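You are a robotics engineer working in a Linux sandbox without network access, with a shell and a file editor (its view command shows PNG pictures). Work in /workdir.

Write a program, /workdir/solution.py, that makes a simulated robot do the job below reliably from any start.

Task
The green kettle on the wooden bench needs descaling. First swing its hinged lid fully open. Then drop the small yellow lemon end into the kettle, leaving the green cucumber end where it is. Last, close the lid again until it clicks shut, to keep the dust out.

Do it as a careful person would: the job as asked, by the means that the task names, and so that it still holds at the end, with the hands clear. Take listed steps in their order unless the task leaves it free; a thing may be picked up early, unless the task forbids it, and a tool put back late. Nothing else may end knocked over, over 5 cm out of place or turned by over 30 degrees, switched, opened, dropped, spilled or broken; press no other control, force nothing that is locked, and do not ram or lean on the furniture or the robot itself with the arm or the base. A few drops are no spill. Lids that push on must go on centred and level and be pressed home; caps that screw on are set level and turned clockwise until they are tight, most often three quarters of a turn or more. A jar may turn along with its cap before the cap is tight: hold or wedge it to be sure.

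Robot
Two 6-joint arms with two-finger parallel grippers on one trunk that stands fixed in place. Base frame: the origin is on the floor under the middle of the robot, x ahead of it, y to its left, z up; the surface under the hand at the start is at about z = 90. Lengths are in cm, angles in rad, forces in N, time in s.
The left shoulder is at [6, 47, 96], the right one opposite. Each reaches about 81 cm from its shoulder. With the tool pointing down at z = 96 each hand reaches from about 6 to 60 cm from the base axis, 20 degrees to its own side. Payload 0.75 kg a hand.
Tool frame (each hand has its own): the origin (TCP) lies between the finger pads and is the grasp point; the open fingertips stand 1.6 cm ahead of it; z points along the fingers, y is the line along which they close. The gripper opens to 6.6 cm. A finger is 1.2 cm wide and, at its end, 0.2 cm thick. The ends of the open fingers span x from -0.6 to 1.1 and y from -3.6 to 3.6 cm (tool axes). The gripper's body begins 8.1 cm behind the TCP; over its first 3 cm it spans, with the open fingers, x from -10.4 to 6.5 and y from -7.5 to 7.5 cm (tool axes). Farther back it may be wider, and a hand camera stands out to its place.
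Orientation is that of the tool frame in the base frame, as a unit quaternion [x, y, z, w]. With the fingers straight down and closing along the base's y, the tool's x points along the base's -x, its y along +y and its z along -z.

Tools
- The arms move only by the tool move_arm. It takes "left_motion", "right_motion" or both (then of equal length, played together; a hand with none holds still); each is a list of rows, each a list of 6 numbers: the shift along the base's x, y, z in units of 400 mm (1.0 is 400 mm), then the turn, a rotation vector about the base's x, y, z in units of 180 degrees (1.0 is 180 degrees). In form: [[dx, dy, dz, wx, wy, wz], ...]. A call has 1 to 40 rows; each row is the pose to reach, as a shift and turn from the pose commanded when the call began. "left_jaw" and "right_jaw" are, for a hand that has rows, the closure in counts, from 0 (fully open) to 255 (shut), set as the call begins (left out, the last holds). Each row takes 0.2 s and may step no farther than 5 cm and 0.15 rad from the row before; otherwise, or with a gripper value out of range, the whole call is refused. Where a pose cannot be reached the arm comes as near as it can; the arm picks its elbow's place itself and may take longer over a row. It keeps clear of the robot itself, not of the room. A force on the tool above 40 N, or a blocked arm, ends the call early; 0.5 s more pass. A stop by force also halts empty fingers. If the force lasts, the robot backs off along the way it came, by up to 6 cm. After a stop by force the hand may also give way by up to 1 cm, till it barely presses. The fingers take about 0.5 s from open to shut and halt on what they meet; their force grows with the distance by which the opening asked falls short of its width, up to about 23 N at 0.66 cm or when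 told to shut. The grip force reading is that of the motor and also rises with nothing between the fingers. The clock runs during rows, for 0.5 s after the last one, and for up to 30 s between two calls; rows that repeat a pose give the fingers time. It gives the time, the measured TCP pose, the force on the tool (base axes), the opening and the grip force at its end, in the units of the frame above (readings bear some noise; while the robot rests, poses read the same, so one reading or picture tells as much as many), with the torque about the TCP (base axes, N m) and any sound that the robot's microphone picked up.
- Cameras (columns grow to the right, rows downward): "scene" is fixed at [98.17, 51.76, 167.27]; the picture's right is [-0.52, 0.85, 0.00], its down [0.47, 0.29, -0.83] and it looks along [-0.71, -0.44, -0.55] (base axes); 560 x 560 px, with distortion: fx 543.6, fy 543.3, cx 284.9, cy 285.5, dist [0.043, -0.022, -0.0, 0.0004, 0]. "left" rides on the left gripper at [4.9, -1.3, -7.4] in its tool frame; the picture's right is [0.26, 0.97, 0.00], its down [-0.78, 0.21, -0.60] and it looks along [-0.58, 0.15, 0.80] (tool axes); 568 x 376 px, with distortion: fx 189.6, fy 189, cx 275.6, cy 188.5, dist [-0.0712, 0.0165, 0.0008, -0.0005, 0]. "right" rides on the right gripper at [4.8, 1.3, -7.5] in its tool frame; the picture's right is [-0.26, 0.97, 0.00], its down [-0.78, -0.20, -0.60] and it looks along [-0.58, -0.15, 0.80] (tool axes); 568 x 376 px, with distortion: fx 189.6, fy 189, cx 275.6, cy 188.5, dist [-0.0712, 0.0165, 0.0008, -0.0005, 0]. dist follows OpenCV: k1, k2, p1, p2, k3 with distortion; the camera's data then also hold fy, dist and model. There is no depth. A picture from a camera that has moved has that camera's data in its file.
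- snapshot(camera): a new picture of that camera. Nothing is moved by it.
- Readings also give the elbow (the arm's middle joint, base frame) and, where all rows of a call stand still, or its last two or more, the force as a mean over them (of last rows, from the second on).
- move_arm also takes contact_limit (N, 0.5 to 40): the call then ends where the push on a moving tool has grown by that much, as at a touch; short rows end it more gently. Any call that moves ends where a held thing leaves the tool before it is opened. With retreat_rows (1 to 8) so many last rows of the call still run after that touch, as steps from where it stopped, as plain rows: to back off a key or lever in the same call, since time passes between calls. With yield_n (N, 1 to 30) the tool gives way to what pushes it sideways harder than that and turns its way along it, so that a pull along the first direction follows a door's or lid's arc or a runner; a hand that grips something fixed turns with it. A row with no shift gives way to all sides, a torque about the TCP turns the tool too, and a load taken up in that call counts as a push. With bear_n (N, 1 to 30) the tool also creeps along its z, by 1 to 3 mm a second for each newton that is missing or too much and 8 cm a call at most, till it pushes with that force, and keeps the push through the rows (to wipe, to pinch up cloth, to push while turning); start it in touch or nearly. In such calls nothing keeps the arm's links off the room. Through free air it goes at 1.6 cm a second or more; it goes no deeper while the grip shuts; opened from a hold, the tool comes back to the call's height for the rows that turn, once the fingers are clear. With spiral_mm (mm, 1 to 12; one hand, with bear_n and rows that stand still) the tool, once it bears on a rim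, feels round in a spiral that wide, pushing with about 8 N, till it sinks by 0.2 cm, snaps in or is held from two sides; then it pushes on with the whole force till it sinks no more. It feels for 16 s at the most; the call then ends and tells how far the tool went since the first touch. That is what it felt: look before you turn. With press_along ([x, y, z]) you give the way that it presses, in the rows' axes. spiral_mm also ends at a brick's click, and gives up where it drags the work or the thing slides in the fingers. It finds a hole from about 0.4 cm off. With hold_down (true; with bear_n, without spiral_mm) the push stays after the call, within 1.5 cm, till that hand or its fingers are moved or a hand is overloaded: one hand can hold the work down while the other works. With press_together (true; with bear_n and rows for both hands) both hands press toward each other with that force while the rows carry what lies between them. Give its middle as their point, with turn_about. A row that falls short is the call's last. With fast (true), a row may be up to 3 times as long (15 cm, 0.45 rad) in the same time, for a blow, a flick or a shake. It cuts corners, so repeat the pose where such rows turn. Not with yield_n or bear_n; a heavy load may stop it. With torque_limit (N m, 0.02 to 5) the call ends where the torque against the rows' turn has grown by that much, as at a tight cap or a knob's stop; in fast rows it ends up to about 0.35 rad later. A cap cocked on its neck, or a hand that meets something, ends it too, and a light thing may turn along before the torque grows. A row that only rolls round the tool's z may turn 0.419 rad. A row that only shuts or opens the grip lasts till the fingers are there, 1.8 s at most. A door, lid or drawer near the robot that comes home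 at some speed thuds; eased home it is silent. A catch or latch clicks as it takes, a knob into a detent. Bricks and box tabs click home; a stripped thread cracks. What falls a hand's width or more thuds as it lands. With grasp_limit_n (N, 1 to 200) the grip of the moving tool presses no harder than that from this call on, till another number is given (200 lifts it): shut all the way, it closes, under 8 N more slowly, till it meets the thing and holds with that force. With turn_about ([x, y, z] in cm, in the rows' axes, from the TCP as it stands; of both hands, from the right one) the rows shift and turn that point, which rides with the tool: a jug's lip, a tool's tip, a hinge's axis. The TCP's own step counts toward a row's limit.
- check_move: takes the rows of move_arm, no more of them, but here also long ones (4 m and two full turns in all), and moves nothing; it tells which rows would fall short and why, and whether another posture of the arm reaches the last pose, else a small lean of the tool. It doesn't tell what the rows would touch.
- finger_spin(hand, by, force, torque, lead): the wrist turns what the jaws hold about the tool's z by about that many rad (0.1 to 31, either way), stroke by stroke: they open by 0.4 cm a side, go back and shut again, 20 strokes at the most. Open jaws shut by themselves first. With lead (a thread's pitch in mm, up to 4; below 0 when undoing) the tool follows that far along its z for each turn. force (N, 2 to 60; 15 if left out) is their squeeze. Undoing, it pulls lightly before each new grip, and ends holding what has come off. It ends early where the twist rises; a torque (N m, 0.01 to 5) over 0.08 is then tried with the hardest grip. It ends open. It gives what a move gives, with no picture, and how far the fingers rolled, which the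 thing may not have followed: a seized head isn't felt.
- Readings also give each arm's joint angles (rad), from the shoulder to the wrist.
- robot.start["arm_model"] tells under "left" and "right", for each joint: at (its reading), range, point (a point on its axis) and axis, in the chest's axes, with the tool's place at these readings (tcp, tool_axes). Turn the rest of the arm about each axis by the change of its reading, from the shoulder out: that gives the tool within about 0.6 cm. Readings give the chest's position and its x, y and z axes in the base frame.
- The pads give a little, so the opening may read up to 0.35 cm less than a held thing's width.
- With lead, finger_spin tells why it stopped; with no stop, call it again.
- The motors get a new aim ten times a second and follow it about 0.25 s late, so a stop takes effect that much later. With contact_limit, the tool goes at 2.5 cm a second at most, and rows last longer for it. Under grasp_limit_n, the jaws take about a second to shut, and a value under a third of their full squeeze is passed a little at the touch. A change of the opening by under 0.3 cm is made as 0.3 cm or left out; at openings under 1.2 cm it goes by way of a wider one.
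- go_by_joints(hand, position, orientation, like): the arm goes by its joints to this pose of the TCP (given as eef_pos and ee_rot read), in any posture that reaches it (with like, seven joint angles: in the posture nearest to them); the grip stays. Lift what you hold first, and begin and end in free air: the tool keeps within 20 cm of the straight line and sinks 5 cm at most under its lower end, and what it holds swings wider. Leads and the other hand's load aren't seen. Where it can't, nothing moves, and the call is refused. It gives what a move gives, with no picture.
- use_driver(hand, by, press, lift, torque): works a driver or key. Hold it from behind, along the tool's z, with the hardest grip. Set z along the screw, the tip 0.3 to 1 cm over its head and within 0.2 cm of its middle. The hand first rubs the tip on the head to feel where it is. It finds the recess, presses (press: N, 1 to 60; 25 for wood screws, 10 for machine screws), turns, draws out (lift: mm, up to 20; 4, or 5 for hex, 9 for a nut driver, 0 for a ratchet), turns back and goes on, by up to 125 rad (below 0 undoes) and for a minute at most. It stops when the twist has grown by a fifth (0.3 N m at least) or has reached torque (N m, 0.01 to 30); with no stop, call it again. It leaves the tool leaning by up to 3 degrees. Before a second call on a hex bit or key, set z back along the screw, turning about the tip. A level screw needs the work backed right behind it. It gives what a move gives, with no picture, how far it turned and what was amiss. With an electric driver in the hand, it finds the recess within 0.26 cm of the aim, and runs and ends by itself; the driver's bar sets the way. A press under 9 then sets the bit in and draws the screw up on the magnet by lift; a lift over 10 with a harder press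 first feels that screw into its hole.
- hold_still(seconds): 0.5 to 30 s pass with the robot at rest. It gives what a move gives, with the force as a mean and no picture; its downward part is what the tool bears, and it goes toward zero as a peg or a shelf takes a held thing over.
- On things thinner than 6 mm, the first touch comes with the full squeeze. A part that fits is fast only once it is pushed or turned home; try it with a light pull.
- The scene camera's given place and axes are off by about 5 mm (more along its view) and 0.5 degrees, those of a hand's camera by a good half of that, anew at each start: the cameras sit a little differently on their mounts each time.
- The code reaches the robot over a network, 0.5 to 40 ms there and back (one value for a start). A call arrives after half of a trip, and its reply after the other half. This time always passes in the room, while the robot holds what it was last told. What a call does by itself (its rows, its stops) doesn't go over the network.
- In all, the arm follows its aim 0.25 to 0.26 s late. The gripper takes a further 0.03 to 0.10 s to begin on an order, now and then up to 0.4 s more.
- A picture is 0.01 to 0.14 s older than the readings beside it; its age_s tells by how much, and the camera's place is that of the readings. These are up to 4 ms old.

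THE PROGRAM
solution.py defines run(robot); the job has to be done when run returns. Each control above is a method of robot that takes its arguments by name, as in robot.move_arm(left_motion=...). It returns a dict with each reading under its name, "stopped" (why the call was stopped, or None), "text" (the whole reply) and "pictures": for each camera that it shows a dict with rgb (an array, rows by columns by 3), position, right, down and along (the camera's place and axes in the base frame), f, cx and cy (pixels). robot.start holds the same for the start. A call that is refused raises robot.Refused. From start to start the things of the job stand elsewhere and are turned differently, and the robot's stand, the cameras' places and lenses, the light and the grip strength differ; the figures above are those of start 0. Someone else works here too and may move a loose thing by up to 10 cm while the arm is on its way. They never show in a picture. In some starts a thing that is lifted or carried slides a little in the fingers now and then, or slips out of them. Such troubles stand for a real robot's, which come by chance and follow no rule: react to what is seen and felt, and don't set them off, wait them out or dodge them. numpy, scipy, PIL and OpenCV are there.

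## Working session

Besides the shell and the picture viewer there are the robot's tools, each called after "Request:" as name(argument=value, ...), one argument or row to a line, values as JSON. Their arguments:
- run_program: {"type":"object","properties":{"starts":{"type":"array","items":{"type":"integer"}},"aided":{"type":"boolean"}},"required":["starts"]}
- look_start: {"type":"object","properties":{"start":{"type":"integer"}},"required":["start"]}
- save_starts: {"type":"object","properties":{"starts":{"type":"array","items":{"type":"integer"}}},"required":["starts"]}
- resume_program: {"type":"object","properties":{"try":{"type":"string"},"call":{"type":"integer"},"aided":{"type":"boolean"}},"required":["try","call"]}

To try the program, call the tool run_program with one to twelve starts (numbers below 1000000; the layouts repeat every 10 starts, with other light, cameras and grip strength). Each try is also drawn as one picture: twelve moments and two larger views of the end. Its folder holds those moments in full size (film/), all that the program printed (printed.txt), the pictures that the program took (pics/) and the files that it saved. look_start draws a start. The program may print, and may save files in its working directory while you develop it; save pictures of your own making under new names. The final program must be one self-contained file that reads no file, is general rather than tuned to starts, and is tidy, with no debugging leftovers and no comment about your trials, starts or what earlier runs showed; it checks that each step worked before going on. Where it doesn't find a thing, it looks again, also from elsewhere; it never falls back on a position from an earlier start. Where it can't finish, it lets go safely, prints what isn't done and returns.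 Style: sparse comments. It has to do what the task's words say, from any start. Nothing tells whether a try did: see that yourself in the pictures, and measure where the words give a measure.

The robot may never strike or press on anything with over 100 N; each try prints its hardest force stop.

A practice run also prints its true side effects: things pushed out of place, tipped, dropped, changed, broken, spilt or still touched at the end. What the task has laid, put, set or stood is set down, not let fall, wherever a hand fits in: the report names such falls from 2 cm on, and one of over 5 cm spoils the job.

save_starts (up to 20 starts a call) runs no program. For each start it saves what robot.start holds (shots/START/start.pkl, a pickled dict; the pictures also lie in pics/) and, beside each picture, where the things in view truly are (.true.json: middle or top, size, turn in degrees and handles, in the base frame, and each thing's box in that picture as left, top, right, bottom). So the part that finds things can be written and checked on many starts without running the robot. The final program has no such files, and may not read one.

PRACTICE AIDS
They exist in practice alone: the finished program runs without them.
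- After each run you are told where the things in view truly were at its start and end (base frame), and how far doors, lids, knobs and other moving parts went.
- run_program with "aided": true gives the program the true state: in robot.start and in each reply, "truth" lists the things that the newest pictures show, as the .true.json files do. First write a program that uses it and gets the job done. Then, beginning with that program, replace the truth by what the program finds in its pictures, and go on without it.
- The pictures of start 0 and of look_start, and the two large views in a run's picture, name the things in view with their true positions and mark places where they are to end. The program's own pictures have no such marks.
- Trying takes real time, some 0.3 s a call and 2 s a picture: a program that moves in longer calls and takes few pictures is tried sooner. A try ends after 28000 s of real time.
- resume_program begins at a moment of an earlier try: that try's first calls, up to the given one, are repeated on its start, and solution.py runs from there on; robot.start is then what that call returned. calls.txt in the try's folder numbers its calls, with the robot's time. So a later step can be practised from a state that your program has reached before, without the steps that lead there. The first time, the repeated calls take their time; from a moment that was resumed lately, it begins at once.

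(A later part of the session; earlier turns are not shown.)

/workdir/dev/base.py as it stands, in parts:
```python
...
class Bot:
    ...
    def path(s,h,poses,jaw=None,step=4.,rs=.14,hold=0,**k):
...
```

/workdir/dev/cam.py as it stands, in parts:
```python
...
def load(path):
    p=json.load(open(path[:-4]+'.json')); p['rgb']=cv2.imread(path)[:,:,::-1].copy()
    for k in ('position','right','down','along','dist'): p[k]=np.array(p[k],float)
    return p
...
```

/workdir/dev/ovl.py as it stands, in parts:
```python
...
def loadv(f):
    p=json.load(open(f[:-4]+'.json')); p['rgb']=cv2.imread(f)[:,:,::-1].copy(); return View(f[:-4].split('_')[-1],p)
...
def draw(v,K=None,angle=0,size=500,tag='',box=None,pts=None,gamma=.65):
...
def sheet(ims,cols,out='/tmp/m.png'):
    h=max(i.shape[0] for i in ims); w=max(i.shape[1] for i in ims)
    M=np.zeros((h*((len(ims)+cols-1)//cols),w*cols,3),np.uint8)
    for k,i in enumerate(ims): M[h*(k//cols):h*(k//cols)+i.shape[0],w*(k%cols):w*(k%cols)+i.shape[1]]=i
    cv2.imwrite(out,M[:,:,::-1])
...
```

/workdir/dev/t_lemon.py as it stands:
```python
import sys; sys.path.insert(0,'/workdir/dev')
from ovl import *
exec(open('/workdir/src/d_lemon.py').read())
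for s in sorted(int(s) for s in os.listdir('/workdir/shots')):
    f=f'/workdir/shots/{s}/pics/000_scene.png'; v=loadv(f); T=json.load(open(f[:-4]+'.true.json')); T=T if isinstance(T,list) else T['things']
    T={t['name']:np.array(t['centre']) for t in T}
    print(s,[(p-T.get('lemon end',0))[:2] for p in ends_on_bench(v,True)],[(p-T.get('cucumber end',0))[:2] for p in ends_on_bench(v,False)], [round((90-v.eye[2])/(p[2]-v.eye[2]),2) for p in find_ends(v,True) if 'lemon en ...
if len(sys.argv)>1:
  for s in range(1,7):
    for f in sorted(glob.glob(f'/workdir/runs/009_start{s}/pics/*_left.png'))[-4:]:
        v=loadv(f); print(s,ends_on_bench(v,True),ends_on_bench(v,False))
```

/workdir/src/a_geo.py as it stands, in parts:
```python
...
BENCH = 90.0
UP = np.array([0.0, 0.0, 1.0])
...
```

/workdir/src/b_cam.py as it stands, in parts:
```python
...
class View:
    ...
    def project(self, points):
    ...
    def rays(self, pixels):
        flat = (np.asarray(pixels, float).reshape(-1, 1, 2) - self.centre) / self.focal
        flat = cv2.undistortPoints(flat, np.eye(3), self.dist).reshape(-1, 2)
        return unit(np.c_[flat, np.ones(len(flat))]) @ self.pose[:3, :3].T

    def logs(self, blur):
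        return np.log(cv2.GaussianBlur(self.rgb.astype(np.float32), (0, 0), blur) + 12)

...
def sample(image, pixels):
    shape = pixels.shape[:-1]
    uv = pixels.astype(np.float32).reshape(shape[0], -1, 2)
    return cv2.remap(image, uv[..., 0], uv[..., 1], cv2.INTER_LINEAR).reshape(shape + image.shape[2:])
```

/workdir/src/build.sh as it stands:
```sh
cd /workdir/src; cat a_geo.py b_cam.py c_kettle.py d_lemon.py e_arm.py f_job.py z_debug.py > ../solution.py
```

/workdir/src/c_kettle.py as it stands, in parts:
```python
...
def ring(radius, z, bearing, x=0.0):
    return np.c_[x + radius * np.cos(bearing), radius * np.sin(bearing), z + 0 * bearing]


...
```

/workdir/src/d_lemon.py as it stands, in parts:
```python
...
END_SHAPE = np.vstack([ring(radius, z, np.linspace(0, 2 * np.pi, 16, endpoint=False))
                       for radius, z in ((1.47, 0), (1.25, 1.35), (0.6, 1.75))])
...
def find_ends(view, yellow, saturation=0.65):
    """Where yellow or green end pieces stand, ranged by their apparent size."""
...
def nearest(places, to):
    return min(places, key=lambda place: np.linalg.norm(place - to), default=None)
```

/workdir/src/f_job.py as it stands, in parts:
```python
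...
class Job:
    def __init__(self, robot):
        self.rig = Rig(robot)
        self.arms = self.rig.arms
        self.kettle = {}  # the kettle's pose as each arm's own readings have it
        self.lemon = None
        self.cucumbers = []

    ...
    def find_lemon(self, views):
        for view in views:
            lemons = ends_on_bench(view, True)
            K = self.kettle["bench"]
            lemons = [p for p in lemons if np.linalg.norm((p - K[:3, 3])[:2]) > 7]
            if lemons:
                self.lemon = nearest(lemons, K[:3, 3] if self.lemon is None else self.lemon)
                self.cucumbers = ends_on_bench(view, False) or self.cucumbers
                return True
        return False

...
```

```bash
cd /workdir; python3 dev/t_lemon.py 1; ls runs/009_start1/pics | tail -20; cat shots/0/pics/000_scene.true.json | head -c 2500
```

```text
0 [array([-0.37,  0.3 ])] [array([ -7.77, -41.53]), array([-0.35,  0.46])] [np.float64(0.98)]
1 [array([-0.77,  1.15])] [array([-0.78,  1.34]), array([  8.23, -66.7 ])] [np.float64(1.01)]
2 [array([-0.46, -0.53])] [array([-0.47, -0.37])] [np.float64(1.0)]
3 [array([ 1.64, -0.41])] [array([ 1.96, -0.43])] [np.float64(0.91)]
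4 [array([0.61, 0.24])] [array([0.75, 0.55])] [np.float64(1.0)]
5 [array([-0.37,  0.71])] [array([-0.45,  1.03])] [np.float64(1.05)]
6 [array([ 2.57, -0.57])] [] [np.float64(0.91)]
7 [array([-0.21,  1.07])] [array([-0.07,  1.31]), array([ 25.28, -69.01]), array([ 17.12, -78.25])] [np.float64(0.93)]
8 [array([ 0.61, -1.33])] [array([ 0.91, -1.33]), array([ 32.9 , -66.91])] [np.float64(0.93)]
9 [array([0.33, 0.66])] [array([ -8.29, -40.41]), array([0.15, 0.49])] [np.float64(0.96)]
10 [array([ 0.13, -6.28]), array([0.14, 1.23])] [] [np.float64(0.87), np.float64(0.94)]
11 [array([-0.72,  0.81])] [array([-0.69,  0.93])] [np.float64(0.98)]
12 [array([ 0.03, -0.12])] [array([0.04, 0.08])] [np.float64(1.01)]
13 [array([ 0.95, -0.75])] [] [np.float64(0.98)]
14 [array([-0.17, -0.53])] [array([-0.08, -0.46])] [np.float64(0.93)]
15 [array([ 0.66, -0.75])] [array([  6.51, -54.  ])] [np.float64(0.99)]
16 [array([ 25.24, -73.64]), array([-0.13, -0.56])] [array([ 0.18, -0.77])] [np.float64(0.92)]
17 [array([-0.01, -0.46])] [array([  2.26, -23.9 ]), array([ 0.13, -0.51])] [np.float64(0.87)]
18 [array([0.82, 0.15])] [] [np.float64(0.99)]
19 [array([-0.67,  1.21])] [array([-0.63,  1.38])] [np.float64(0.98)]
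1 [array([42.41, 32.54, 90.  ])] [array([47.73, 33.11, 90.  ])]
1 [array([41.9 , 32.46, 90.  ])] []
1 [array([43.3, 31.4, 88.1])] [array([47.06, 32.19, 90.  ])]
1 [array([42.71, 31.23, 88.65])] [array([46.89, 31.82, 90.  ])]
2 [array([33.72, 17.27, 90.  ])] [array([39.4 , 29.04, 90.  ])]
2 [array([34.05, 17.68, 90.  ])] [array([39.58, 29.41, 90.  ])]
2 [array([35.31, 16.96, 88.2 ])] [array([39.45, 29.52, 90.  ])]
2 [array([35.23, 17.38, 88.75])] [array([44.05, 30.93, 86.45])]
3 [array([31.17, 10.47, 90.  ])] [array([40.76, 25.68, 90.  ])]
3 [array([31.07,  9.95, 90.  ])] [array([41.09, 25.33, 90.  ])]
3 [array([31.94,  8.66, 88.17])] [array([40.91, 25.29, 90.  ])]
3 [array([31.5 ,  9.07, 88.86])] []
4 [array([33.28, 17.26, 90.  ])] [array([38.99, 30.15, 90.  ])]
4 [array([33.11, 18.28, 90.  ])] [array([38.49, 30.81, 90.  ])]
4 [array([34.95, 17.19, 87.67])] [array([38.54, 30.82, 90.  ])]
4 [array([34.86, 17.69, 88.33])] [array([43.47, 32.82, 86.01])]
5 [array([35.9 , 27.06, 90.  ])] []
5 [array([35.12, 26.98, 90.  ])] [array([40.93, 48.82, 90.  ])]
5 [array([36.77, 26.51, 88.46])] [array([41.22, 49.02, 90.  ])]
5 [array([36.7 , 27.04, 88.87])] [array([ 58.34, -31.48,  90.  ])]
6 [array([30.14, 14.43, 90.  ])] []
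6 [array([29.19, 15.25, 90.  ])] [array([33.83, 30.7 , 90.  ])]
6 [array([29.98, 14.56, 88.52])] [array([33.58, 30.89, 90.  ])]
6 [array([29.85, 14.98, 88.9 ])] []
011_left.json
011_left.png
013_right.json
013_right.png
015_right.json
015_right.png
019_left.json
019_left.png
021_left.json
021_left.png
023_scene.json
023_scene.png
027_left.json
027_left.png
030_left.json
030_left.png
032_left.json
032_left.png
034_left.json
034_left.png
{"time_s": 0.0, "things": [{"name": "kettle lid", "centre": [46.6, -1.0, 109.9], "handles": [[45.0, -1.0, 112.2]], "moves": "turns", "axis": [0.0, 1.0, 0.0], "pivot": [52.4, -1.0, 109.9], "now": -0.0, "shut_open": [0.0, 82.0], "box": [146, 311, 218, 358]}, {"name": "lemon end", "centre": [46.9, 11.2, 90.9], "size": [3.0, 3.0, 1.8], "yaw": -73.0, "tilt": 0, "foot_top_z": [90.0, 91.8], "box": [236, 436, 253, 453]}, {"name": "kettle", "centre": [49.4, -1.0, 99.8], "size": [21.9, 15.6, 19.6], "yaw": 0.0, "tilt": 0, "foot_top_z": [90.0, 109.6], "handles": [[58.8, -1.0, 101.3]], "box": [125, 309, 236, 449]}, {"name": "coffee bean tin", "centre": [39.0, 61.0, 95.0], "size": [8.0, 8.0, 10.0], "yaw": -90.0, "tilt": 0, "foot_top_z": [90.0, 100.0], "box": [528, 488, 573, 573]}, {"name": "cucumber end", "centre": [40.0, 35.2, 90.9], "size": [3.0, 3.0, 1.8], "yaw": 90.0, "tilt": 0, "foot_top_z": [90.0, 91.8], "box": [379, 468, 397, 487]}, {"name": "kitchen scale tare button", "centre": [56.4, 53.5, 91.9], "handles": [[56.4, 53.5, 92.1]], "moves": "slides", "axis": [0.0, 0.0, -1.0], "now": -0.0, "shut_open": [0.0, 0.2]}, {"name": "pasta drying rack", "centre": [37.0, -79.0, 105.0], "size": [10.0, 18.0, 30.0], "yaw": 0.0, "tilt": 0, "foot_top_z": [90.0, 120.0], "box": [-1, 262, 22, 287]}, {"name": "washed lettuce leaf", "centre": [59.0, -44.8, 92.7], "size":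 [11.5, 7.3, 2.6], "yaw": 1.0, "tilt": 0, "foot_top_z": [91.4, 94.0], "box": [-1, 340, 10, 359]}, {"name": "washed lettuce leaf", "centre": [59.0, -52.6, 92.7], "size": [11.5, 7.2, 2.5], "yaw": 7.0, "tilt": 0, "foot_top_z": [91.4, 93.9]}, {"name": "beech board", "centre": [59.0, -45.0, 90.7], "size": [26.0, 16.0, 1.4], "yaw": -90.0, "tilt": 0, "foot_top_z": [90.0, 91.4], "box": [-1, 335, 60, 413]}, {"name": "washed lettuce leaf", "centre": [59.0, -37.0, 92.7], "size": [11.5, 7.3, 2.6], "yaw": -5.0, "tilt": 0, "foot_top_z": [91.4, 94.0], "box": [-1, 354, 36, 390]}, {"name": "pasta dough piece", "centre": [54.5, -25.5, 90.8], "size": [8.9, 6.1, 1.6], "yaw": -95.0, "tilt": 0, "foot_top_z": [90.0, 91.6], "box": [46, 377, 90, 407]}, {"name": "orange half", "centre": [63.0, 38.0, 93.0], "size": [7.4, 7.4, 3.6], "yaw": 90.0, "tilt": 0, "foot_top_z": [91.2, 94.8]}, {"name": "orange half", "centre": [63.0, 30.0, 93.0], "size": [7.4, 7.4, 3.6], "yaw": 90.0, "tilt": 0, "foot_top_z": [91.2, 94.8], "box": [262, 548, 313, 571]}, {"name": "kitchen scale", "centre": [65.0, 59.0, 90.9], "size": [17.0, 22.0, 1.8], "yaw": -90.0, "tilt":
```

View /workdir/start0/pics/000_scene.png

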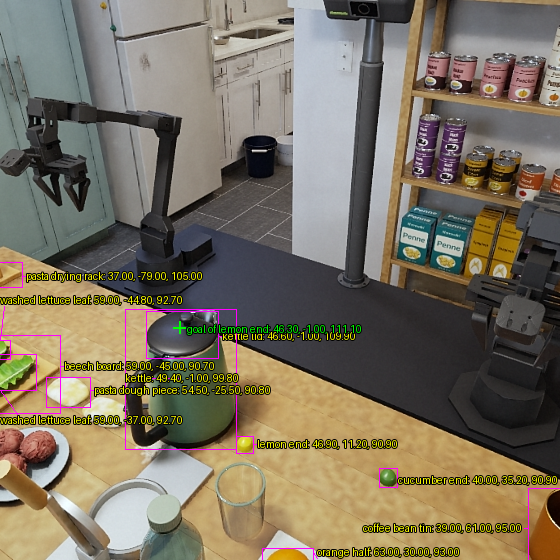

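```bash
cd /workdir; cat > dev/t_range.py <<'E'
import sys; sys.path.insert(0,'/workdir/dev')
from ovl import *
exec(open('/workdir/src/d_lemon.py').read())
ims=[]
for s in range(1,7):
    print('start',s)
    for f in sorted(glob.glob(f'/workdir/runs/009_start{s}/pics/*_left.png'))[-4:]:
        v=loadv(f); T=json.load(open(f[:-4]+'.true.json')); T=T if isinstance(T,list) else T['things']
        L=[t for t in T if t['name']=='lemon end'][0]
        P=find_ends(v,True); p=nearest(P,np.array(L['centre']))
        print(' eye',v.eye,'p',p,'range',round(np.linalg.norm(p+.8*UP-v.eye),2),'true range from read eye',round(np.linalg.norm(np.array(L['centre'])-v.eye),2),L['box'],L['yaw'])
    uv=v.project(p+END_SHAPE)
    ims.append(draw(v,box=(*uv.mean(0),45),pts=uv,gamma=1))
sheet(ims,3)
E
python3 dev/t_range.py
```

```text
start 1Traceback (most recent call last):
  File "/workdir/dev/t_range.py", line 8, in <module>
    v=loadv(f); T=json.load(open(f[:-4]+'.true.json')); T=T if isinstance(T,list) else T['things']
                            ~~~~^^^^^^^^^^^^^^^^^^^^^
FileNotFoundError: [Errno 2] No such file or directory: '/workdir/runs/009_start1/pics/027_left.true.json'
```

View /tmp/m.png

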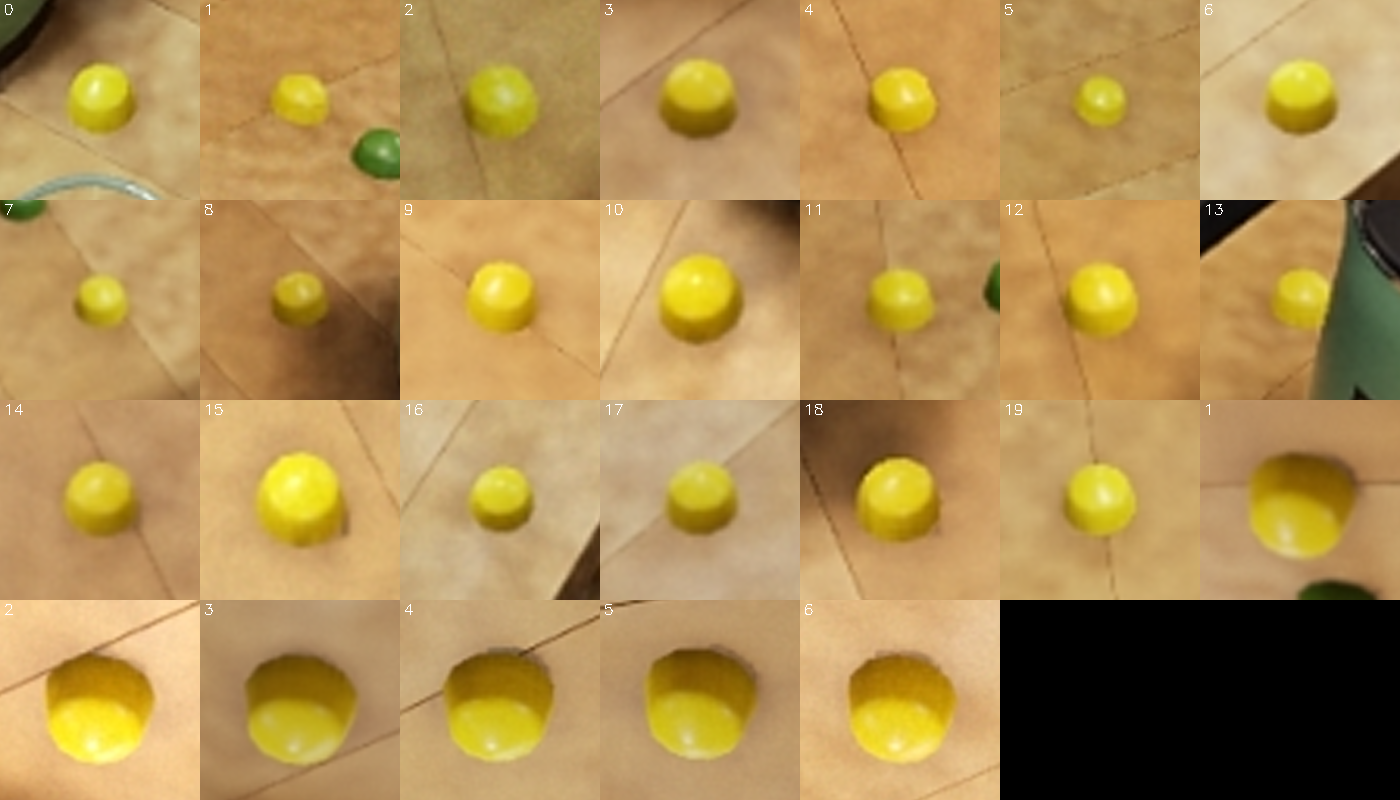

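```bash
cd /workdir; cat > dev/t_range.py <<'E'
import sys; sys.path.insert(0,'/workdir/dev')
from ovl import *
exec(open('/workdir/src/d_lemon.py').read())
ims=[]
for s in range(1,7):
    print('start',s)
    T=json.load(open(f'/workdir/shots/{s}/pics/000_scene.true.json'))['things']
    L=[t for t in T if t['name']=='lemon end'][0]
    for f in sorted(glob.glob(f'/workdir/runs/009_start{s}/pics/*_left.png'))[-4:]:
        v=loadv(f)
        P=find_ends(v,True); p=nearest(P,np.array(L['centre']))
        print(' eye',v.eye,'p',p,'range',round(np.linalg.norm(p+.8*UP-v.eye),2),'true range from read eye',round(np.linalg.norm(np.array(L['centre'])-v.eye),2),L['centre'],L['yaw'])
    uv=v.project(p+END_SHAPE)
    ims.append(draw(v,box=(*uv.mean(0),30),pts=uv,gamma=1))
sheet(ims,3)
E
python3 dev/t_range.py
```

```text
start 1
 eye [ 25.43  33.21 123.1 ] p [44.14 32.48 86.64] range 40.28 true range from read eye 35.98 [41.4, 31.5, 90.9] 61.0
 eye [ 24.65  37.41 112.  ] p [44.23 31.79 87.02] range 31.61 true range from read eye 27.58 [41.4, 31.5, 90.9] 61.0
 eye [ 27.65  35.9  105.78] p [43.3 31.4 88.1] range 23.45 true range from read eye 20.73 [41.4, 31.5, 90.9] 61.0
 eye [ 30.06  34.86 101.27] p [42.71 31.23 88.65] range 17.69 true range from read eye 15.73 [41.4, 31.5, 90.9] 61.0
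start 2
 eye [ 25.38  33.26 123.48] p [34.53 15.73 86.78] range 40.99 true range from read eye 37.01 [34.4, 18.2, 90.9] -87.0
 eye [ 21.23  29.86 111.77] p [35.49 16.31 87.54] range 30.6 true range from read eye 27.29 [34.4, 18.2, 90.9] -87.0
 eye [ 23.61  27.34 105.61] p [35.31 16.96 88.2 ] range 22.81 true range from read eye 20.4 [34.4, 18.2, 90.9] -87.0
 eye [ 25.41  25.54 101.22] p [35.23 17.38 88.75] range 17.3 true range from read eye 15.53 [34.4, 18.2, 90.9] -87.0
start 3
 eye [ 25.47  33.23 123.04] p [31.76  8.11 86.57] range 44.08 true range from read eye 40.04 [30.6, 9.9, 90.9] 4.0
 eye [ 19.37  24.14 112.18] p [32.47  8.25 87.33] range 31.66 true range from read eye 27.96 [30.6, 9.9, 90.9] 4.0
 eye [ 21.53  20.63 105.23] p [31.94  8.66 88.17] range 22.72 true range from read eye 20.07 [30.6, 9.9, 90.9] 4.0
 eye [ 22.9   18.6  100.93] p [31.5   9.07 88.86] range 17.08 true range from read eye 15.35 [30.6, 9.9, 90.9] 4.0
start 4
 eye [ 25.35  33.13 123.45] p [33.93 15.96 87.25] range 40.26 true range from read eye 36.98 [33.9, 17.8, 90.9] 15.0
 eye [ 20.95  29.76 111.83] p [34.82 16.67 86.93] range 30.73 true range from read eye 27.36 [33.9, 17.8, 90.9] 15.0
 eye [ 23.32  27.12 105.44] p [34.95 17.19 87.67] range 22.84 true range from read eye 20.25 [33.9, 17.8, 90.9] 15.0
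 eye [ 25.05  25.28 100.95] p [34.86 17.69 88.33] range 17.14 true range from read eye 15.34 [33.9, 17.8, 90.9] 15.0
start 5
 eye [ 25.52  33.14 123.43] p [37.14 26.34 85.99] range 39.03 true range from read eye 34.5 [35.9, 28.2, 90.9] 5.0
 eye [ 20.06  36.68 112.04] p [36.76 25.92 87.6 ] range 30.88 true range from read eye 27.74 [35.9, 28.2, 90.9] 5.0
 eye [ 23.13  34.74 105.45] p [36.77 26.51 88.46] range 22.72 true range from read eye 20.43 [35.9, 28.2, 90.9] 5.0
 eye [ 25.71  33.02 100.98] p [36.7  27.04 88.87] range 16.87 true range from read eye 15.12 [35.9, 28.2, 90.9] 5.0
start 6
 eye [ 25.51  33.13 122.95] p [31.03 10.81 83.61] range 44.88 true range from read eye 36.31 [29.3, 16.5, 90.9] 112.0
 eye [ 17.84  29.68 111.98] p [30.39 13.73 87.67] range 31.06 true range from read eye 27.38 [29.3, 16.5, 90.9] 112.0
 eye [ 19.9   26.71 105.74] p [29.98 14.56 88.52] range 22.78 true range from read eye 20.32 [29.3, 16.5, 90.9] 112.0
 eye [ 21.36  24.96 101.27] p [29.85 14.98 88.9 ] range 17.48 true range from read eye 15.56 [29.3, 16.5, 90.9] 112.0
```

View /tmp/m.png

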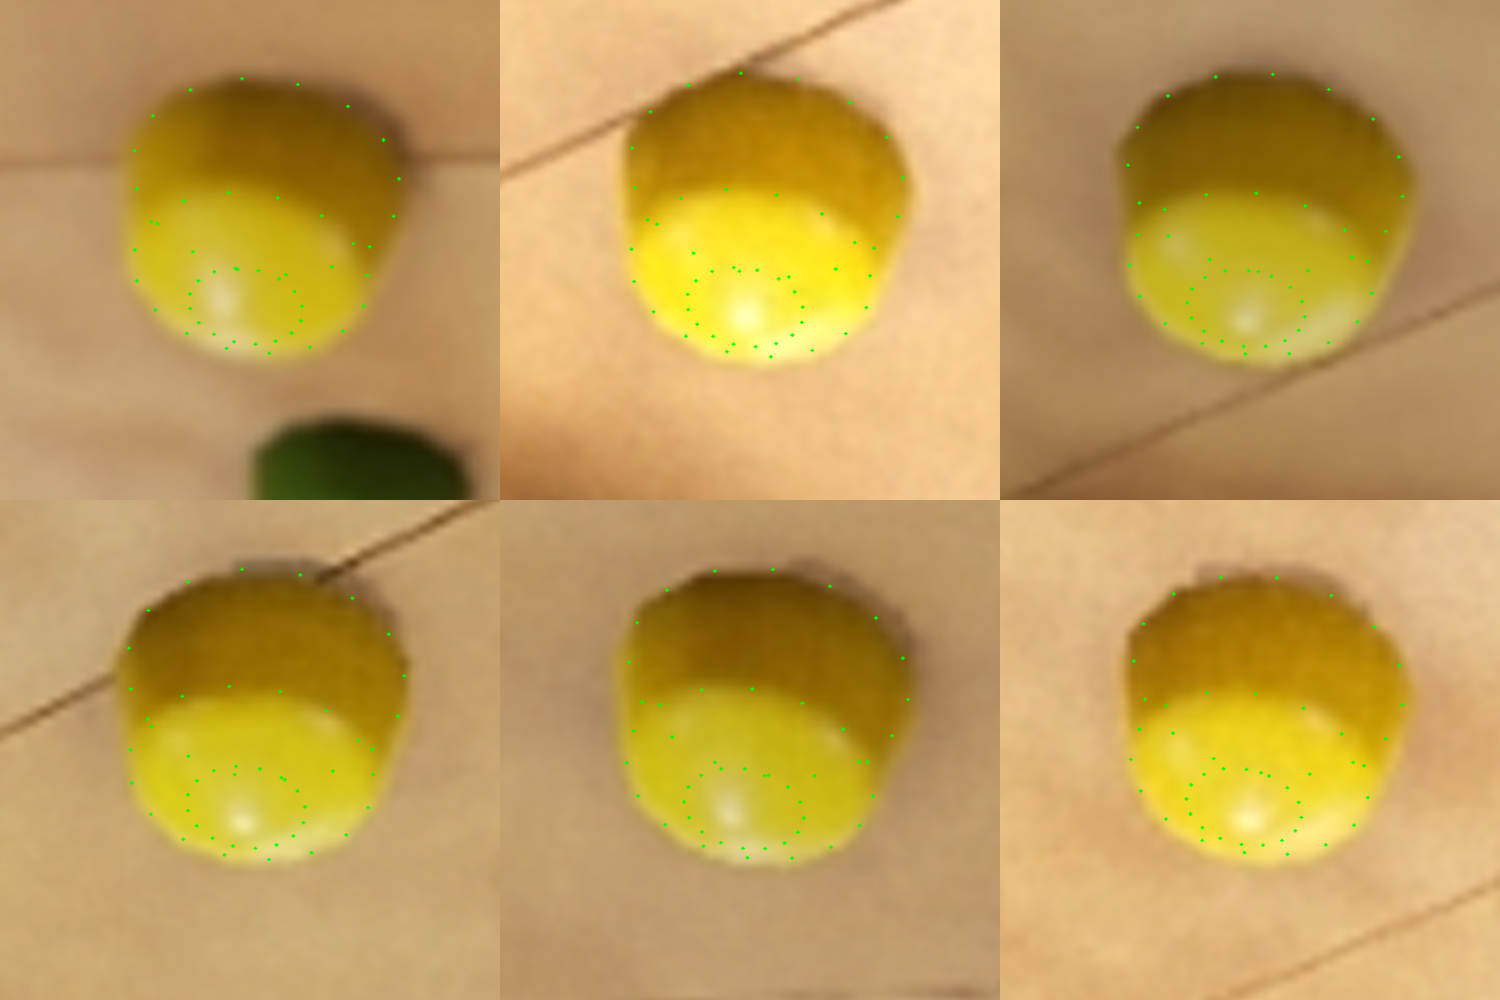

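```bash
cd /workdir; cat > src/d_lemon.py <<'E'
# ---------------------------------------------------------------- the lemon and cucumber ends

END_SHAPE = np.vstack([ring(radius, z, np.linspace(0, 2 * np.pi, 16, endpoint=False))
                       for radius, z in ((1.45, 0), (1.2, 1.35), (0.5, 1.7))])


def patch(pixels):
    m = cv2.moments(cv2.convexHull(np.float32(pixels)))
    area = max(m["m00"], 1e-6)
    return np.array([m["m10"], m["m01"]]) / area, area


def rim_of(tint, middle, radius):
    """Points round a coloured patch where its tint falls off fastest."""
    steps = np.arange(0.5 * radius, 1.5 * radius + 1, 0.2)
    fan = ring(1, 0, np.linspace(0, 2 * np.pi, 32, endpoint=False))[:, :2]
    profile = sample(tint, middle + steps[None, :, None] * fan[:, None])
    reach = steps[2:-2][(profile[:, :-4] - profile[:, 4:]).argmax(1)]
    reach = np.median([np.roll(reach, shift) for shift in (-2, -1, 0, 1, 2)], axis=0)
    return middle + reach[:, None] * fan


def find_ends(view, yellow, faintest=0.65):
    """Where yellow or green end pieces stand, ranged by their apparent size; the most vivid come first."""
    r, g, b = np.moveaxis(view.logs(0.6), 2, 0)
    tint = 2 * g - b - r
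    mask = (r - g > -0.12) & (tint > faintest) if yellow else (r - g < -0.14) & (g - b > 0.4)
    count, labels, stats, _ = cv2.connectedComponentsWithStats(mask.astype(np.uint8), connectivity=4)
    found = []
    for label in np.flatnonzero(stats[1:count, 4] >= 25) + 1:
        v, u = np.nonzero(labels == label)
        middle, area = patch(np.c_[u, v])
        if len(u) < 0.8 * area or max(np.ptp(u), np.ptp(v)) > 2.2 * min(np.ptp(u), np.ptp(v)):
            continue
        if yellow and np.percentile((r - g)[v, u], 25) > 0.24:
            continue
        middle, area = patch(rim_of(tint, middle, np.sqrt(len(u) / np.pi)))
        sight = view.rays(middle)[0]
        place = view.eye + sight * view.focal[0] * 2.5 / np.sqrt(area) - 0.8 * UP
        for _ in range(4):
            drawn_middle, drawn_area = patch(view.project(place + END_SHAPE))
            distance = np.linalg.norm(place + 0.8 * UP - view.eye)
            place += distance * (sight * np.sqrt(drawn_area / area) - view.rays(drawn_middle)[0])
        found.append((np.median(tint[v, u]), place))
    if 'DBG' in globals(): DBG[:] = sorted(found, key=lambda f: -f[0])
    return [place for _, place in sorted(found, key=lambda f: -f[0])]


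def ends_on_bench(view, yellow):
    found = []
    for place in find_ends(view, yellow):
        distance = np.linalg.norm(place - view.eye)
        stretch = (BENCH - view.eye[2]) / min(place[2] - view.eye[2], -1e-6)
        if 0.68 < stretch < 1.25 or abs(place[2] - BENCH) < 3.5:
            found.append(place if distance < 25 else view.eye + (place - view.eye) * stretch)
    return [place for place in found if 15 < place[0] < 66 and abs(place[1]) < 60]


def nearest(places, to):
    return min(places, key=lambda place: np.linalg.norm(place - to), default=None)


E
cat > dev/t_range.py <<'E'
import sys; sys.path.insert(0,'/workdir/dev')
from ovl import *
DBG=[]
exec(open('/workdir/src/d_lemon.py').read())
ims=[]
for s in range(1,7):
    T=json.load(open(f'/workdir/shots/{s}/pics/000_scene.true.json'))['things']
    L=[t for t in T if t['name']=='lemon end'][0]; C=[t for t in T if t['name']=='cucumber end']
    o=[];oc=[]
    for f in sorted(glob.glob(f'/workdir/runs/009_start{s}/pics/*_left.png'))[-4:]:
        v=loadv(f)
        if C:
            q=nearest(find_ends(v,False),np.array(C[0]['centre']))
            if q is not None: oc.append(np.linalg.norm(q+.8*UP-v.eye)/np.linalg.norm(np.array(C[0]['centre'])-v.eye))
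        P=find_ends(v,True); p=nearest(P,np.array(L['centre']))
        o.append(np.linalg.norm(p+.8*UP-v.eye)/np.linalg.norm(np.array(L['centre'])-v.eye))
    print(s,np.array(o).round(3),p-L['centre']+[0,0,.9],np.array(oc),[round(float(d[0]),2) for d in DBG])
    uv=v.project(p+END_SHAPE)
    ims.append(draw(v,box=(*uv.mean(0),30),pts=uv,gamma=1))
sheet(ims,3)
for s in range(20):
    f=f'/workdir/shots/{s}/pics/000_scene.png'; v=loadv(f); T=json.load(open(f[:-4]+'.true.json'))['things']
    T={t['name']:np.array(t['centre']) for t in T}
    for yellow,n in ((True,'lemon end'),(False,'cucumber end')):
        find_ends(v,yellow); o=[]
        for t,p in DBG:
            st=(90-v.eye[2])/(p[2]-v.eye[2]); q=v.eye+(p-v.eye)*st
            if .6<st<1.4: o.append(f"{'*' if n in T and np.linalg.norm(q-T[n])<3.5 else ''}t{t:.2f} s{st:.2f} {q[:2].round(0)}")
        print(s,n[:3],o,end=' ')
    print()
E
python3 dev/t_range.py
```

```text
1 [1.14 1.19 1.19 1.16] [ 1.73 -0.4  -1.77] [1.17 1.25 1.2  1.17] [1.5]
2 [1.11 1.17 1.15 1.13] [ 1.01 -0.98 -1.46] [1.08 1.11 1.13 3.39] [1.51, 0.83]
3 [1.11 1.15 1.14 1.13] [ 1.03 -1.02 -1.36] [1.12 1.12 1.11 1.85] [1.41]
4 [1.11 1.2  1.17 1.16] [ 1.27 -0.4  -2.1 ] [1.09 1.11 1.17 1.21] [1.56]
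5 [1.16 1.16 1.17 1.15] [ 1.1  -1.32 -1.45] [0.52 1.11 1.11 1.03] [1.5]
6 [1.26 1.19 1.16 1.16] [ 0.75 -1.83 -1.44] [2.12 1.13 4.42 3.31] [1.51]
0 lem ['*t1.24 s0.96 [46. 11.]'] 0 cuc ['t1.27 s0.64 [ 52. -49.]', '*t1.22 s0.94 [40. 36.]', 't0.57 s1.01 [32. -6.]'] 
1 lem ['*t1.07 s0.90 [41. 33.]'] 1 cuc ['t1.63 s0.74 [ 54. -37.]', 't1.49 s1.01 [ 55. -35.]', '*t1.14 s0.91 [46. 33.]'] 
2 lem ['*t1.23 s0.90 [34. 18.]'] 2 cuc ['*t1.26 s0.89 [40. 30.]'] 
3 lem ['*t1.27 s0.88 [32.  9.]'] 3 cuc ['*t1.22 s0.90 [42. 25.]', 't0.59 s0.64 [43.  0.]'] 
4 lem ['*t1.23 s0.90 [35. 18.]'] 4 cuc ['*t1.28 s0.92 [41. 31.]'] 
5 lem ['*t1.07 s0.96 [35. 29.]'] 5 cuc ['*t1.19 s0.91 [39. 52.]'] 
6 lem ['*t1.34 s0.85 [32. 16.]'] 6 cuc [] 
7 lem ['*t0.98 s0.94 [40. 18.]'] 7 cuc ['t1.28 s1.01 [ 57. -53.]', '*t1.13 s0.88 [40. 27.]'] 
8 lem ['*t1.07 s0.88 [39. 14.]'] 8 cuc ['t1.53 s0.71 [ 64. -30.]', '*t1.21 s0.86 [32. 36.]'] 
9 lem ['*t1.25 s0.92 [33. 24.]', 't0.85 s0.70 [ 59. -47.]'] 9 cuc ['*t1.23 s0.93 [40. 29.]', 't0.62 s1.30 [ 32. -12.]'] 
10 lem ['*t1.48 s0.90 [47. 12.]', 't0.67 s0.92 [47.  5.]'] 10 cuc [] 
11 lem ['*t1.20 s0.88 [41. 32.]'] 11 cuc ['*t1.23 s0.89 [46. 33.]'] 
12 lem ['*t1.25 s0.92 [34. 18.]'] 12 cuc ['*t1.32 s0.91 [40. 30.]'] 
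13 lem ['*t1.04 s0.90 [32.  9.]'] 13 cuc [] 
14 lem ['*t1.15 s0.94 [34. 17.]'] 14 cuc ['*t1.16 s0.93 [40. 30.]'] 
15 lem ['*t1.32 s0.92 [36. 27.]'] 15 cuc [] 
16 lem ['*t1.21 s0.91 [29. 16.]'] 16 cuc ['*t1.10 s0.85 [34. 31.]', 't0.65 s1.31 [42.  1.]'] 
17 lem ['*t1.22 s0.87 [40. 16.]'] 17 cuc ['*t1.12 s0.89 [40. 25.]', 't0.61 s1.11 [42.  2.]'] 
18 lem ['*t1.26 s0.98 [39. 15.]'] 18 cuc [] 
19 lem ['*t1.14 s0.91 [32. 25.]'] 19 cuc ['*t1.21 s0.93 [39. 30.]'] 
```

```bash
cd /workdir; python3 - <<'E'
s=open('src/d_lemon.py').read()
s=s.replace("middle, area = patch(rim_of(tint, middle, np.sqrt(len(u) / np.pi)))","middle, area = patch(rim_of(view, middle, np.sqrt(len(u) / np.pi)))")
s=s.replace("def rim_of(tint, middle, radius):","def rim_of(view, middle, radius):")
s=s.replace("""    steps = np.arange(0.5""","""    tint = cv2.GaussianBlur(view.rgb @ np.float32([-1, 2, -1]), (0, 0), 0.6)
    steps = np.arange(0.5""")
s=s.replace("reach = steps[2:-2][(profile[:, :-4] - profile[:, 4:]).argmax(1)]","reach = steps[2:-2][((profile[:, :-4] - profile[:, 4:]) * np.exp(-(steps[2:-2] / radius - 1) ** 2 / 0.2)).argmax(1)]")
s=s.replace("np.median([np.roll(reach, shift) for shift in (-2, -1, 0, 1, 2)], axis=0)","np.median([np.roll(reach, shift) for shift in (-1, 0, 1)], axis=0)")
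open('src/d_lemon.py','w').write(s)
E
python3 dev/t_range.py | cut -c1-150
```

```text
1 [1.09 1.11 1.1  1.09] [ 1.   -0.2  -1.01] [1.32 1.36 1.3  1.23] [1.5]
2 [1.07 1.08 1.07 1.07] [ 0.5  -0.53 -0.76] [1.22 1.19 1.21 3.62] [1.51, 0.83]
3 [1.08 1.08 1.08 1.06] [ 0.53 -0.37 -0.54] [1.23 1.15 1.12 1.78] [1.41]
4 [1.09 1.09 1.09 1.08] [ 0.7   0.11 -1.28] [1.22 1.25 1.23 1.24] [1.56]
5 [1.12 1.08 1.07 1.08] [ 0.49 -0.99 -0.74] [0.57 1.15 1.14 1.15] [1.5]
6 [1.22 1.08 1.08 1.08] [ 0.32 -1.21 -0.65] [2.25 1.24 4.9  3.97] [1.51]
0 lem ['*t1.24 s0.96 [47. 11.]'] 0 cuc ['*t1.22 s0.92 [40. 36.]', 't0.57 s0.89 [32. -6.]'] 
1 lem ['*t1.07 s0.99 [41. 33.]'] 1 cuc ['t1.63 s0.71 [ 54. -37.]', 't1.49 s1.02 [ 55. -35.]', '*t1.14 s0.86 [46. 33.]'] 
2 lem ['*t1.23 s0.94 [34. 18.]'] 2 cuc ['*t1.26 s0.87 [40. 30.]', 't0.62 s0.61 [45. 11.]'] 
3 lem ['*t1.27 s0.94 [32.  9.]'] 3 cuc ['*t1.22 s0.88 [42. 25.]'] 
4 lem ['*t1.23 s0.96 [35. 18.]'] 4 cuc ['*t1.28 s0.84 [41. 31.]'] 
5 lem ['*t1.07 s0.99 [35. 29.]'] 5 cuc ['*t1.19 s0.87 [40. 52.]'] 
6 lem ['*t1.34 s0.93 [32. 16.]'] 6 cuc [] 
7 lem ['*t0.98 s0.95 [40. 18.]'] 7 cuc ['t1.28 s0.99 [ 57. -53.]', '*t1.13 s0.81 [40. 27.]'] 
8 lem ['*t1.07 s0.94 [39. 14.]'] 8 cuc ['t1.53 s0.74 [ 64. -30.]', '*t1.21 s0.82 [32. 36.]'] 
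9 lem ['*t1.25 s0.94 [33. 24.]', 't0.85 s0.73 [ 59. -48.]'] 9 cuc ['*t1.23 s0.90 [40. 29.]', 't0.62 s1.13 [ 32. -12.]'] 
10 lem ['*t1.48 s0.94 [47. 12.]', 't0.67 s0.80 [47.  5.]'] 10 cuc [] 
11 lem ['*t1.20 s0.96 [41. 32.]'] 11 cuc ['*t1.23 s0.85 [46. 33.]'] 
12 lem ['*t1.25 s0.96 [34. 18.]'] 12 cuc ['*t1.32 s0.87 [40. 30.]'] 
13 lem ['*t1.04 s0.92 [31.  9.]'] 13 cuc [] 
14 lem ['*t1.15 s0.95 [34. 17.]'] 14 cuc ['*t1.16 s0.90 [40. 30.]'] 
15 lem ['*t1.32 s0.96 [37. 27.]'] 15 cuc [] 
16 lem ['*t1.21 s0.94 [29. 16.]', 't0.84 s0.72 [ 55. -57.]'] 16 cuc ['*t1.10 s0.81 [35. 31.]', 't0.65 s1.20 [42.  1.]'] 
17 lem ['*t1.22 s0.92 [40. 16.]'] 17 cuc ['*t1.12 s0.88 [40. 25.]', 't0.61 s1.03 [42.  2.]'] 
18 lem ['*t1.26 s0.97 [39. 15.]'] 18 cuc ['t0.61 s1.38 [40. -7.]'] 
19 lem ['*t1.14 s0.95 [32. 25.]'] 19 cuc ['*t1.21 s0.90 [39. 30.]'] 
```

View /tmp/m.png

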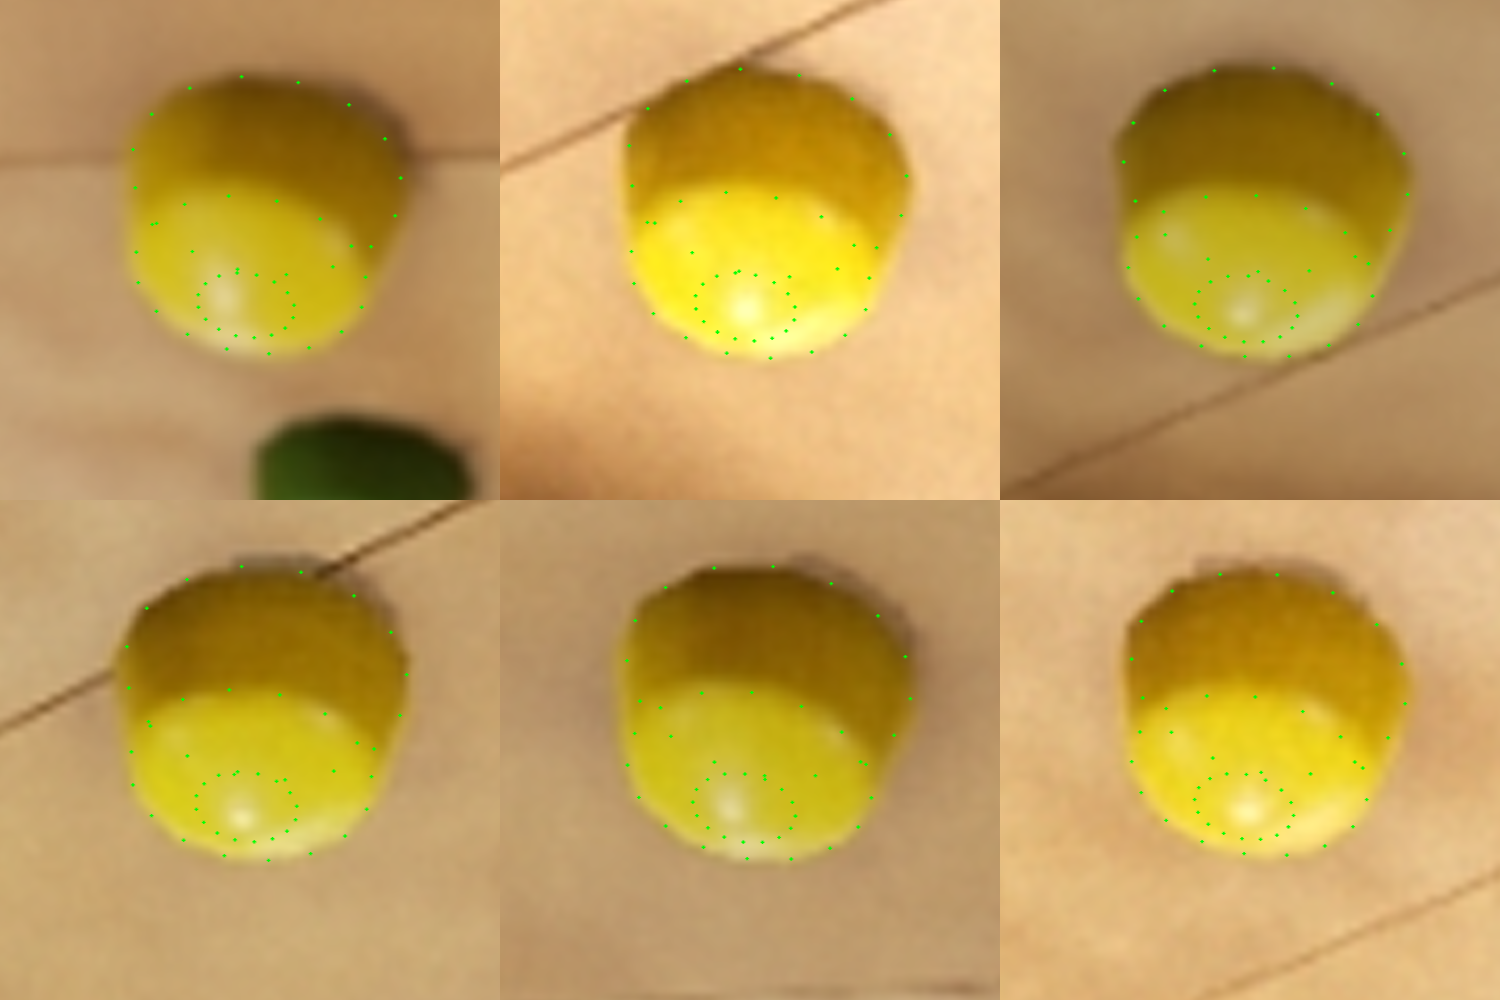

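```bash
cd /workdir; python3 - <<'E'
s=open('src/d_lemon.py').read()
s=s.replace("((1.45, 0), (1.2, 1.35), (0.5, 1.7))","((1.36, 0), (1.12, 1.28), (0.47, 1.6))")
s=s.replace("""        if yellow and np.percentile((r - g)[v, u], 25) > 0.24:
            continue
""","""        if np.percentile((r - g)[v, u], 25) > 0.24 or np.median(tint[v, u]) < 1.35 * faintest:
            continue
""")
s=s.replace("""    if 'DBG' in globals(): DBG[:] = sorted(found, key=lambda f: -f[0])
""","")
s=s.replace("found.append(place if distance < 25 else","found.append(place if yellow and distance < 25 else")
s=s.replace("""    reach = steps[2:-2][((profile[:, :-4] - profile[:, 4:]) * np.exp(-(steps[2:-2] / radius - 1) ** 2 / 0.2)).argmax(1)]
""","""    fall = (profile[:, :-4] - profile[:, 4:]) * np.exp(-5 * (steps[2:-2] / radius - 1) ** 2)
    reach = steps[2:-2][fall.argmax(1)]
""")
open('src/d_lemon.py','w').write(s)
s=open('src/f_job.py').read()
s=s.replace("self.lemon = nearest(lemons, K[:3, 3] if self.lemon is None else self.lemon)","self.lemon = lemons[0]")
s=s.replace("        self.lemon = None\n","        self.view = self.lemon = None\n")
open('src/f_job.py','w').write(s)
E
python3 dev/t_lemon.py 1 | cut -c1-140 | tail -30; sh src/build.sh
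```

```text
14 [array([-0.17, -0.57])] [array([-0.06, -0.47])] [np.float64(1.01)]
15 [array([ 0.66, -0.75])] [] [np.float64(1.03)]
16 [array([-0.05, -0.62])] [array([ 0.26, -0.83])] [np.float64(1.0)]
17 [array([ 0.05, -0.5 ])] [array([ 0.1 , -0.48])] [np.float64(0.99)]
18 [array([0.82, 0.2 ])] [] [np.float64(1.03)]
19 [array([-0.62,  1.23])] [array([-0.6 ,  1.36])] [np.float64(1.02)]
1 [array([42.49, 32.52, 90.  ])] [array([47.82, 33.05, 90.  ])]
1 [array([41.94, 32.43, 90.  ])] [array([47.26, 32.84, 90.  ])]
1 [array([41.9 , 31.8 , 89.71])] [array([47.01, 32.14, 90.  ])]
1 [array([41.65, 31.52, 89.74])] [array([46.72, 31.85, 90.  ])]
2 [array([33.79, 17.24, 90.  ])] [array([39.53, 28.99, 90.  ])]
2 [array([34.08, 17.66, 90.  ])] [array([39.53, 29.38, 90.  ])]
2 [array([34.21, 17.96, 89.93])] [array([39.4 , 29.45, 90.  ])]
2 [array([34.32, 18.15, 89.97])] []
3 [array([31.23, 10.42, 90.  ])] [array([40.88, 25.66, 90.  ])]
3 [array([31.14,  9.92, 90.  ])] [array([41.05, 25.29, 90.  ])]
3 [array([30.89,  9.88, 89.95])] [array([40.87, 25.23, 90.  ])]
3 [array([30.63, 10.08, 90.16])] []
4 [array([33.36, 17.25, 90.  ])] [array([39.06, 30.09, 90.  ])]
4 [array([33.14, 18.25, 90.  ])] [array([38.51, 30.75, 90.  ])]
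4 [array([33.95, 18.06, 89.28])] [array([38.53, 30.74, 90.  ])]
4 [array([34.01, 18.36, 89.47])] [array([38.49, 30.67, 90.  ])]
5 [array([35.91, 27.05, 90.  ])] []
5 [array([35.16, 26.95, 90.  ])] [array([40.93, 48.77, 90.  ])]
5 [array([35.54, 27.25, 90.03])] [array([41.24, 48.96, 90.  ])]
5 [array([35.73, 27.57, 89.97])] []
6 [array([30.14, 14.4 , 90.  ])] []
6 [array([29.24, 15.22, 90.  ])] [array([33.9 , 30.64, 90.  ])]
6 [array([29.08, 15.7 , 90.16])] []
6 [array([29.11, 15.88, 90.08])] []
```

Request:
run_program(
  starts=[0],
  aided=true,
)

```text
start 0: the program ran to its end; ended at 159 s after 135 calls; force stops 0; side effects: none; picture: runs/014_start0/film.png
truly, at the start (base frame, cm): kettle lid middle [46.6, -1.0, 109.9], turned to -0.0 degrees (shut 0.0, open 82.0); lemon end middle [46.9, 11.2, 90.9], turned -73.0 degrees; kettle middle [49.4, -1.0, 99.8], turned 0.0 degrees; coffee bean tin middle [39.0, 61.0, 95.0], turned -90.0 degrees; cucumber end middle [40.0, 35.2, 90.9], turned 90.0 degrees; kitchen scale tare button middle [56.4, 53.5, 91.9], slid to -0.0 (shut 0.0, open 0.2); pasta drying rack middle [37.0, -79.0, 105.0], turned 0.0 degrees; washed lettuce leaf middle [59.0, -44.8, 92.7], turned 1.0 degrees; washed lettuce leaf middle [59.0, -52.6, 92.7], turned 7.0 degrees; beech board middle [59.0, -45.0, 90.7], turned -90.0 degrees; washed lettuce leaf middle [59.0, -37.0, 92.7], turned -5.0 degrees; pasta dough piece middle [54.5, -25.5, 90.8], turned -95.0 degrees; orange half middle [63.0, 38.0, 93.0], turned 90.0 degrees; orange half middle [63.0, 30.0, 93.0], turned 90.0 degrees; kitchen scale middle [65.0, 59.0, 90.9], turned -90.0 degrees
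truly, at the end (base frame, cm): kettle lid middle [51.5, -1.1, 115.6], turned to 81.9 degrees (shut 0.0, open 82.0); kettle middle [49.3, -1.1, 99.8], turned -1.0 degrees; cucumber end middle [40.0, 35.2, 90.9], turned 90.0 degrees; kettle switch middle [51.5, -10.8, 92.2], turned to 0.0 degrees (shut 0.0, open 14.0); pasta dough piece middle [54.5, -15.0, 90.8], turned -86.0 degrees; pasta dough piece middle [54.5, -25.5, 90.8], turned -95.0 degrees; juice glass middle [59.0, 19.5, 94.8], turned -90.0 degrees
truly, parts that move: kettle lid turns from 0 (shut) to 82 (open) degrees: -0 at the start, -0 to 81.9 on the way, 81.9 at the end; kitchen scale tare button slides from 0 (shut) to 2 (open) mm: -0 at the start, -0 to -0 on the way, -0 at the end; kettle switch turns from 0 (shut) to 14 (open) degrees: -0 at the start, -0 to -0 on the way, 0 at the end; patty press handle turns from 0 (shut) to 104 (open) degrees: -0 at the start, -0 to -0 on the way, -0 at the end
Not done: the lemon end was not found
```

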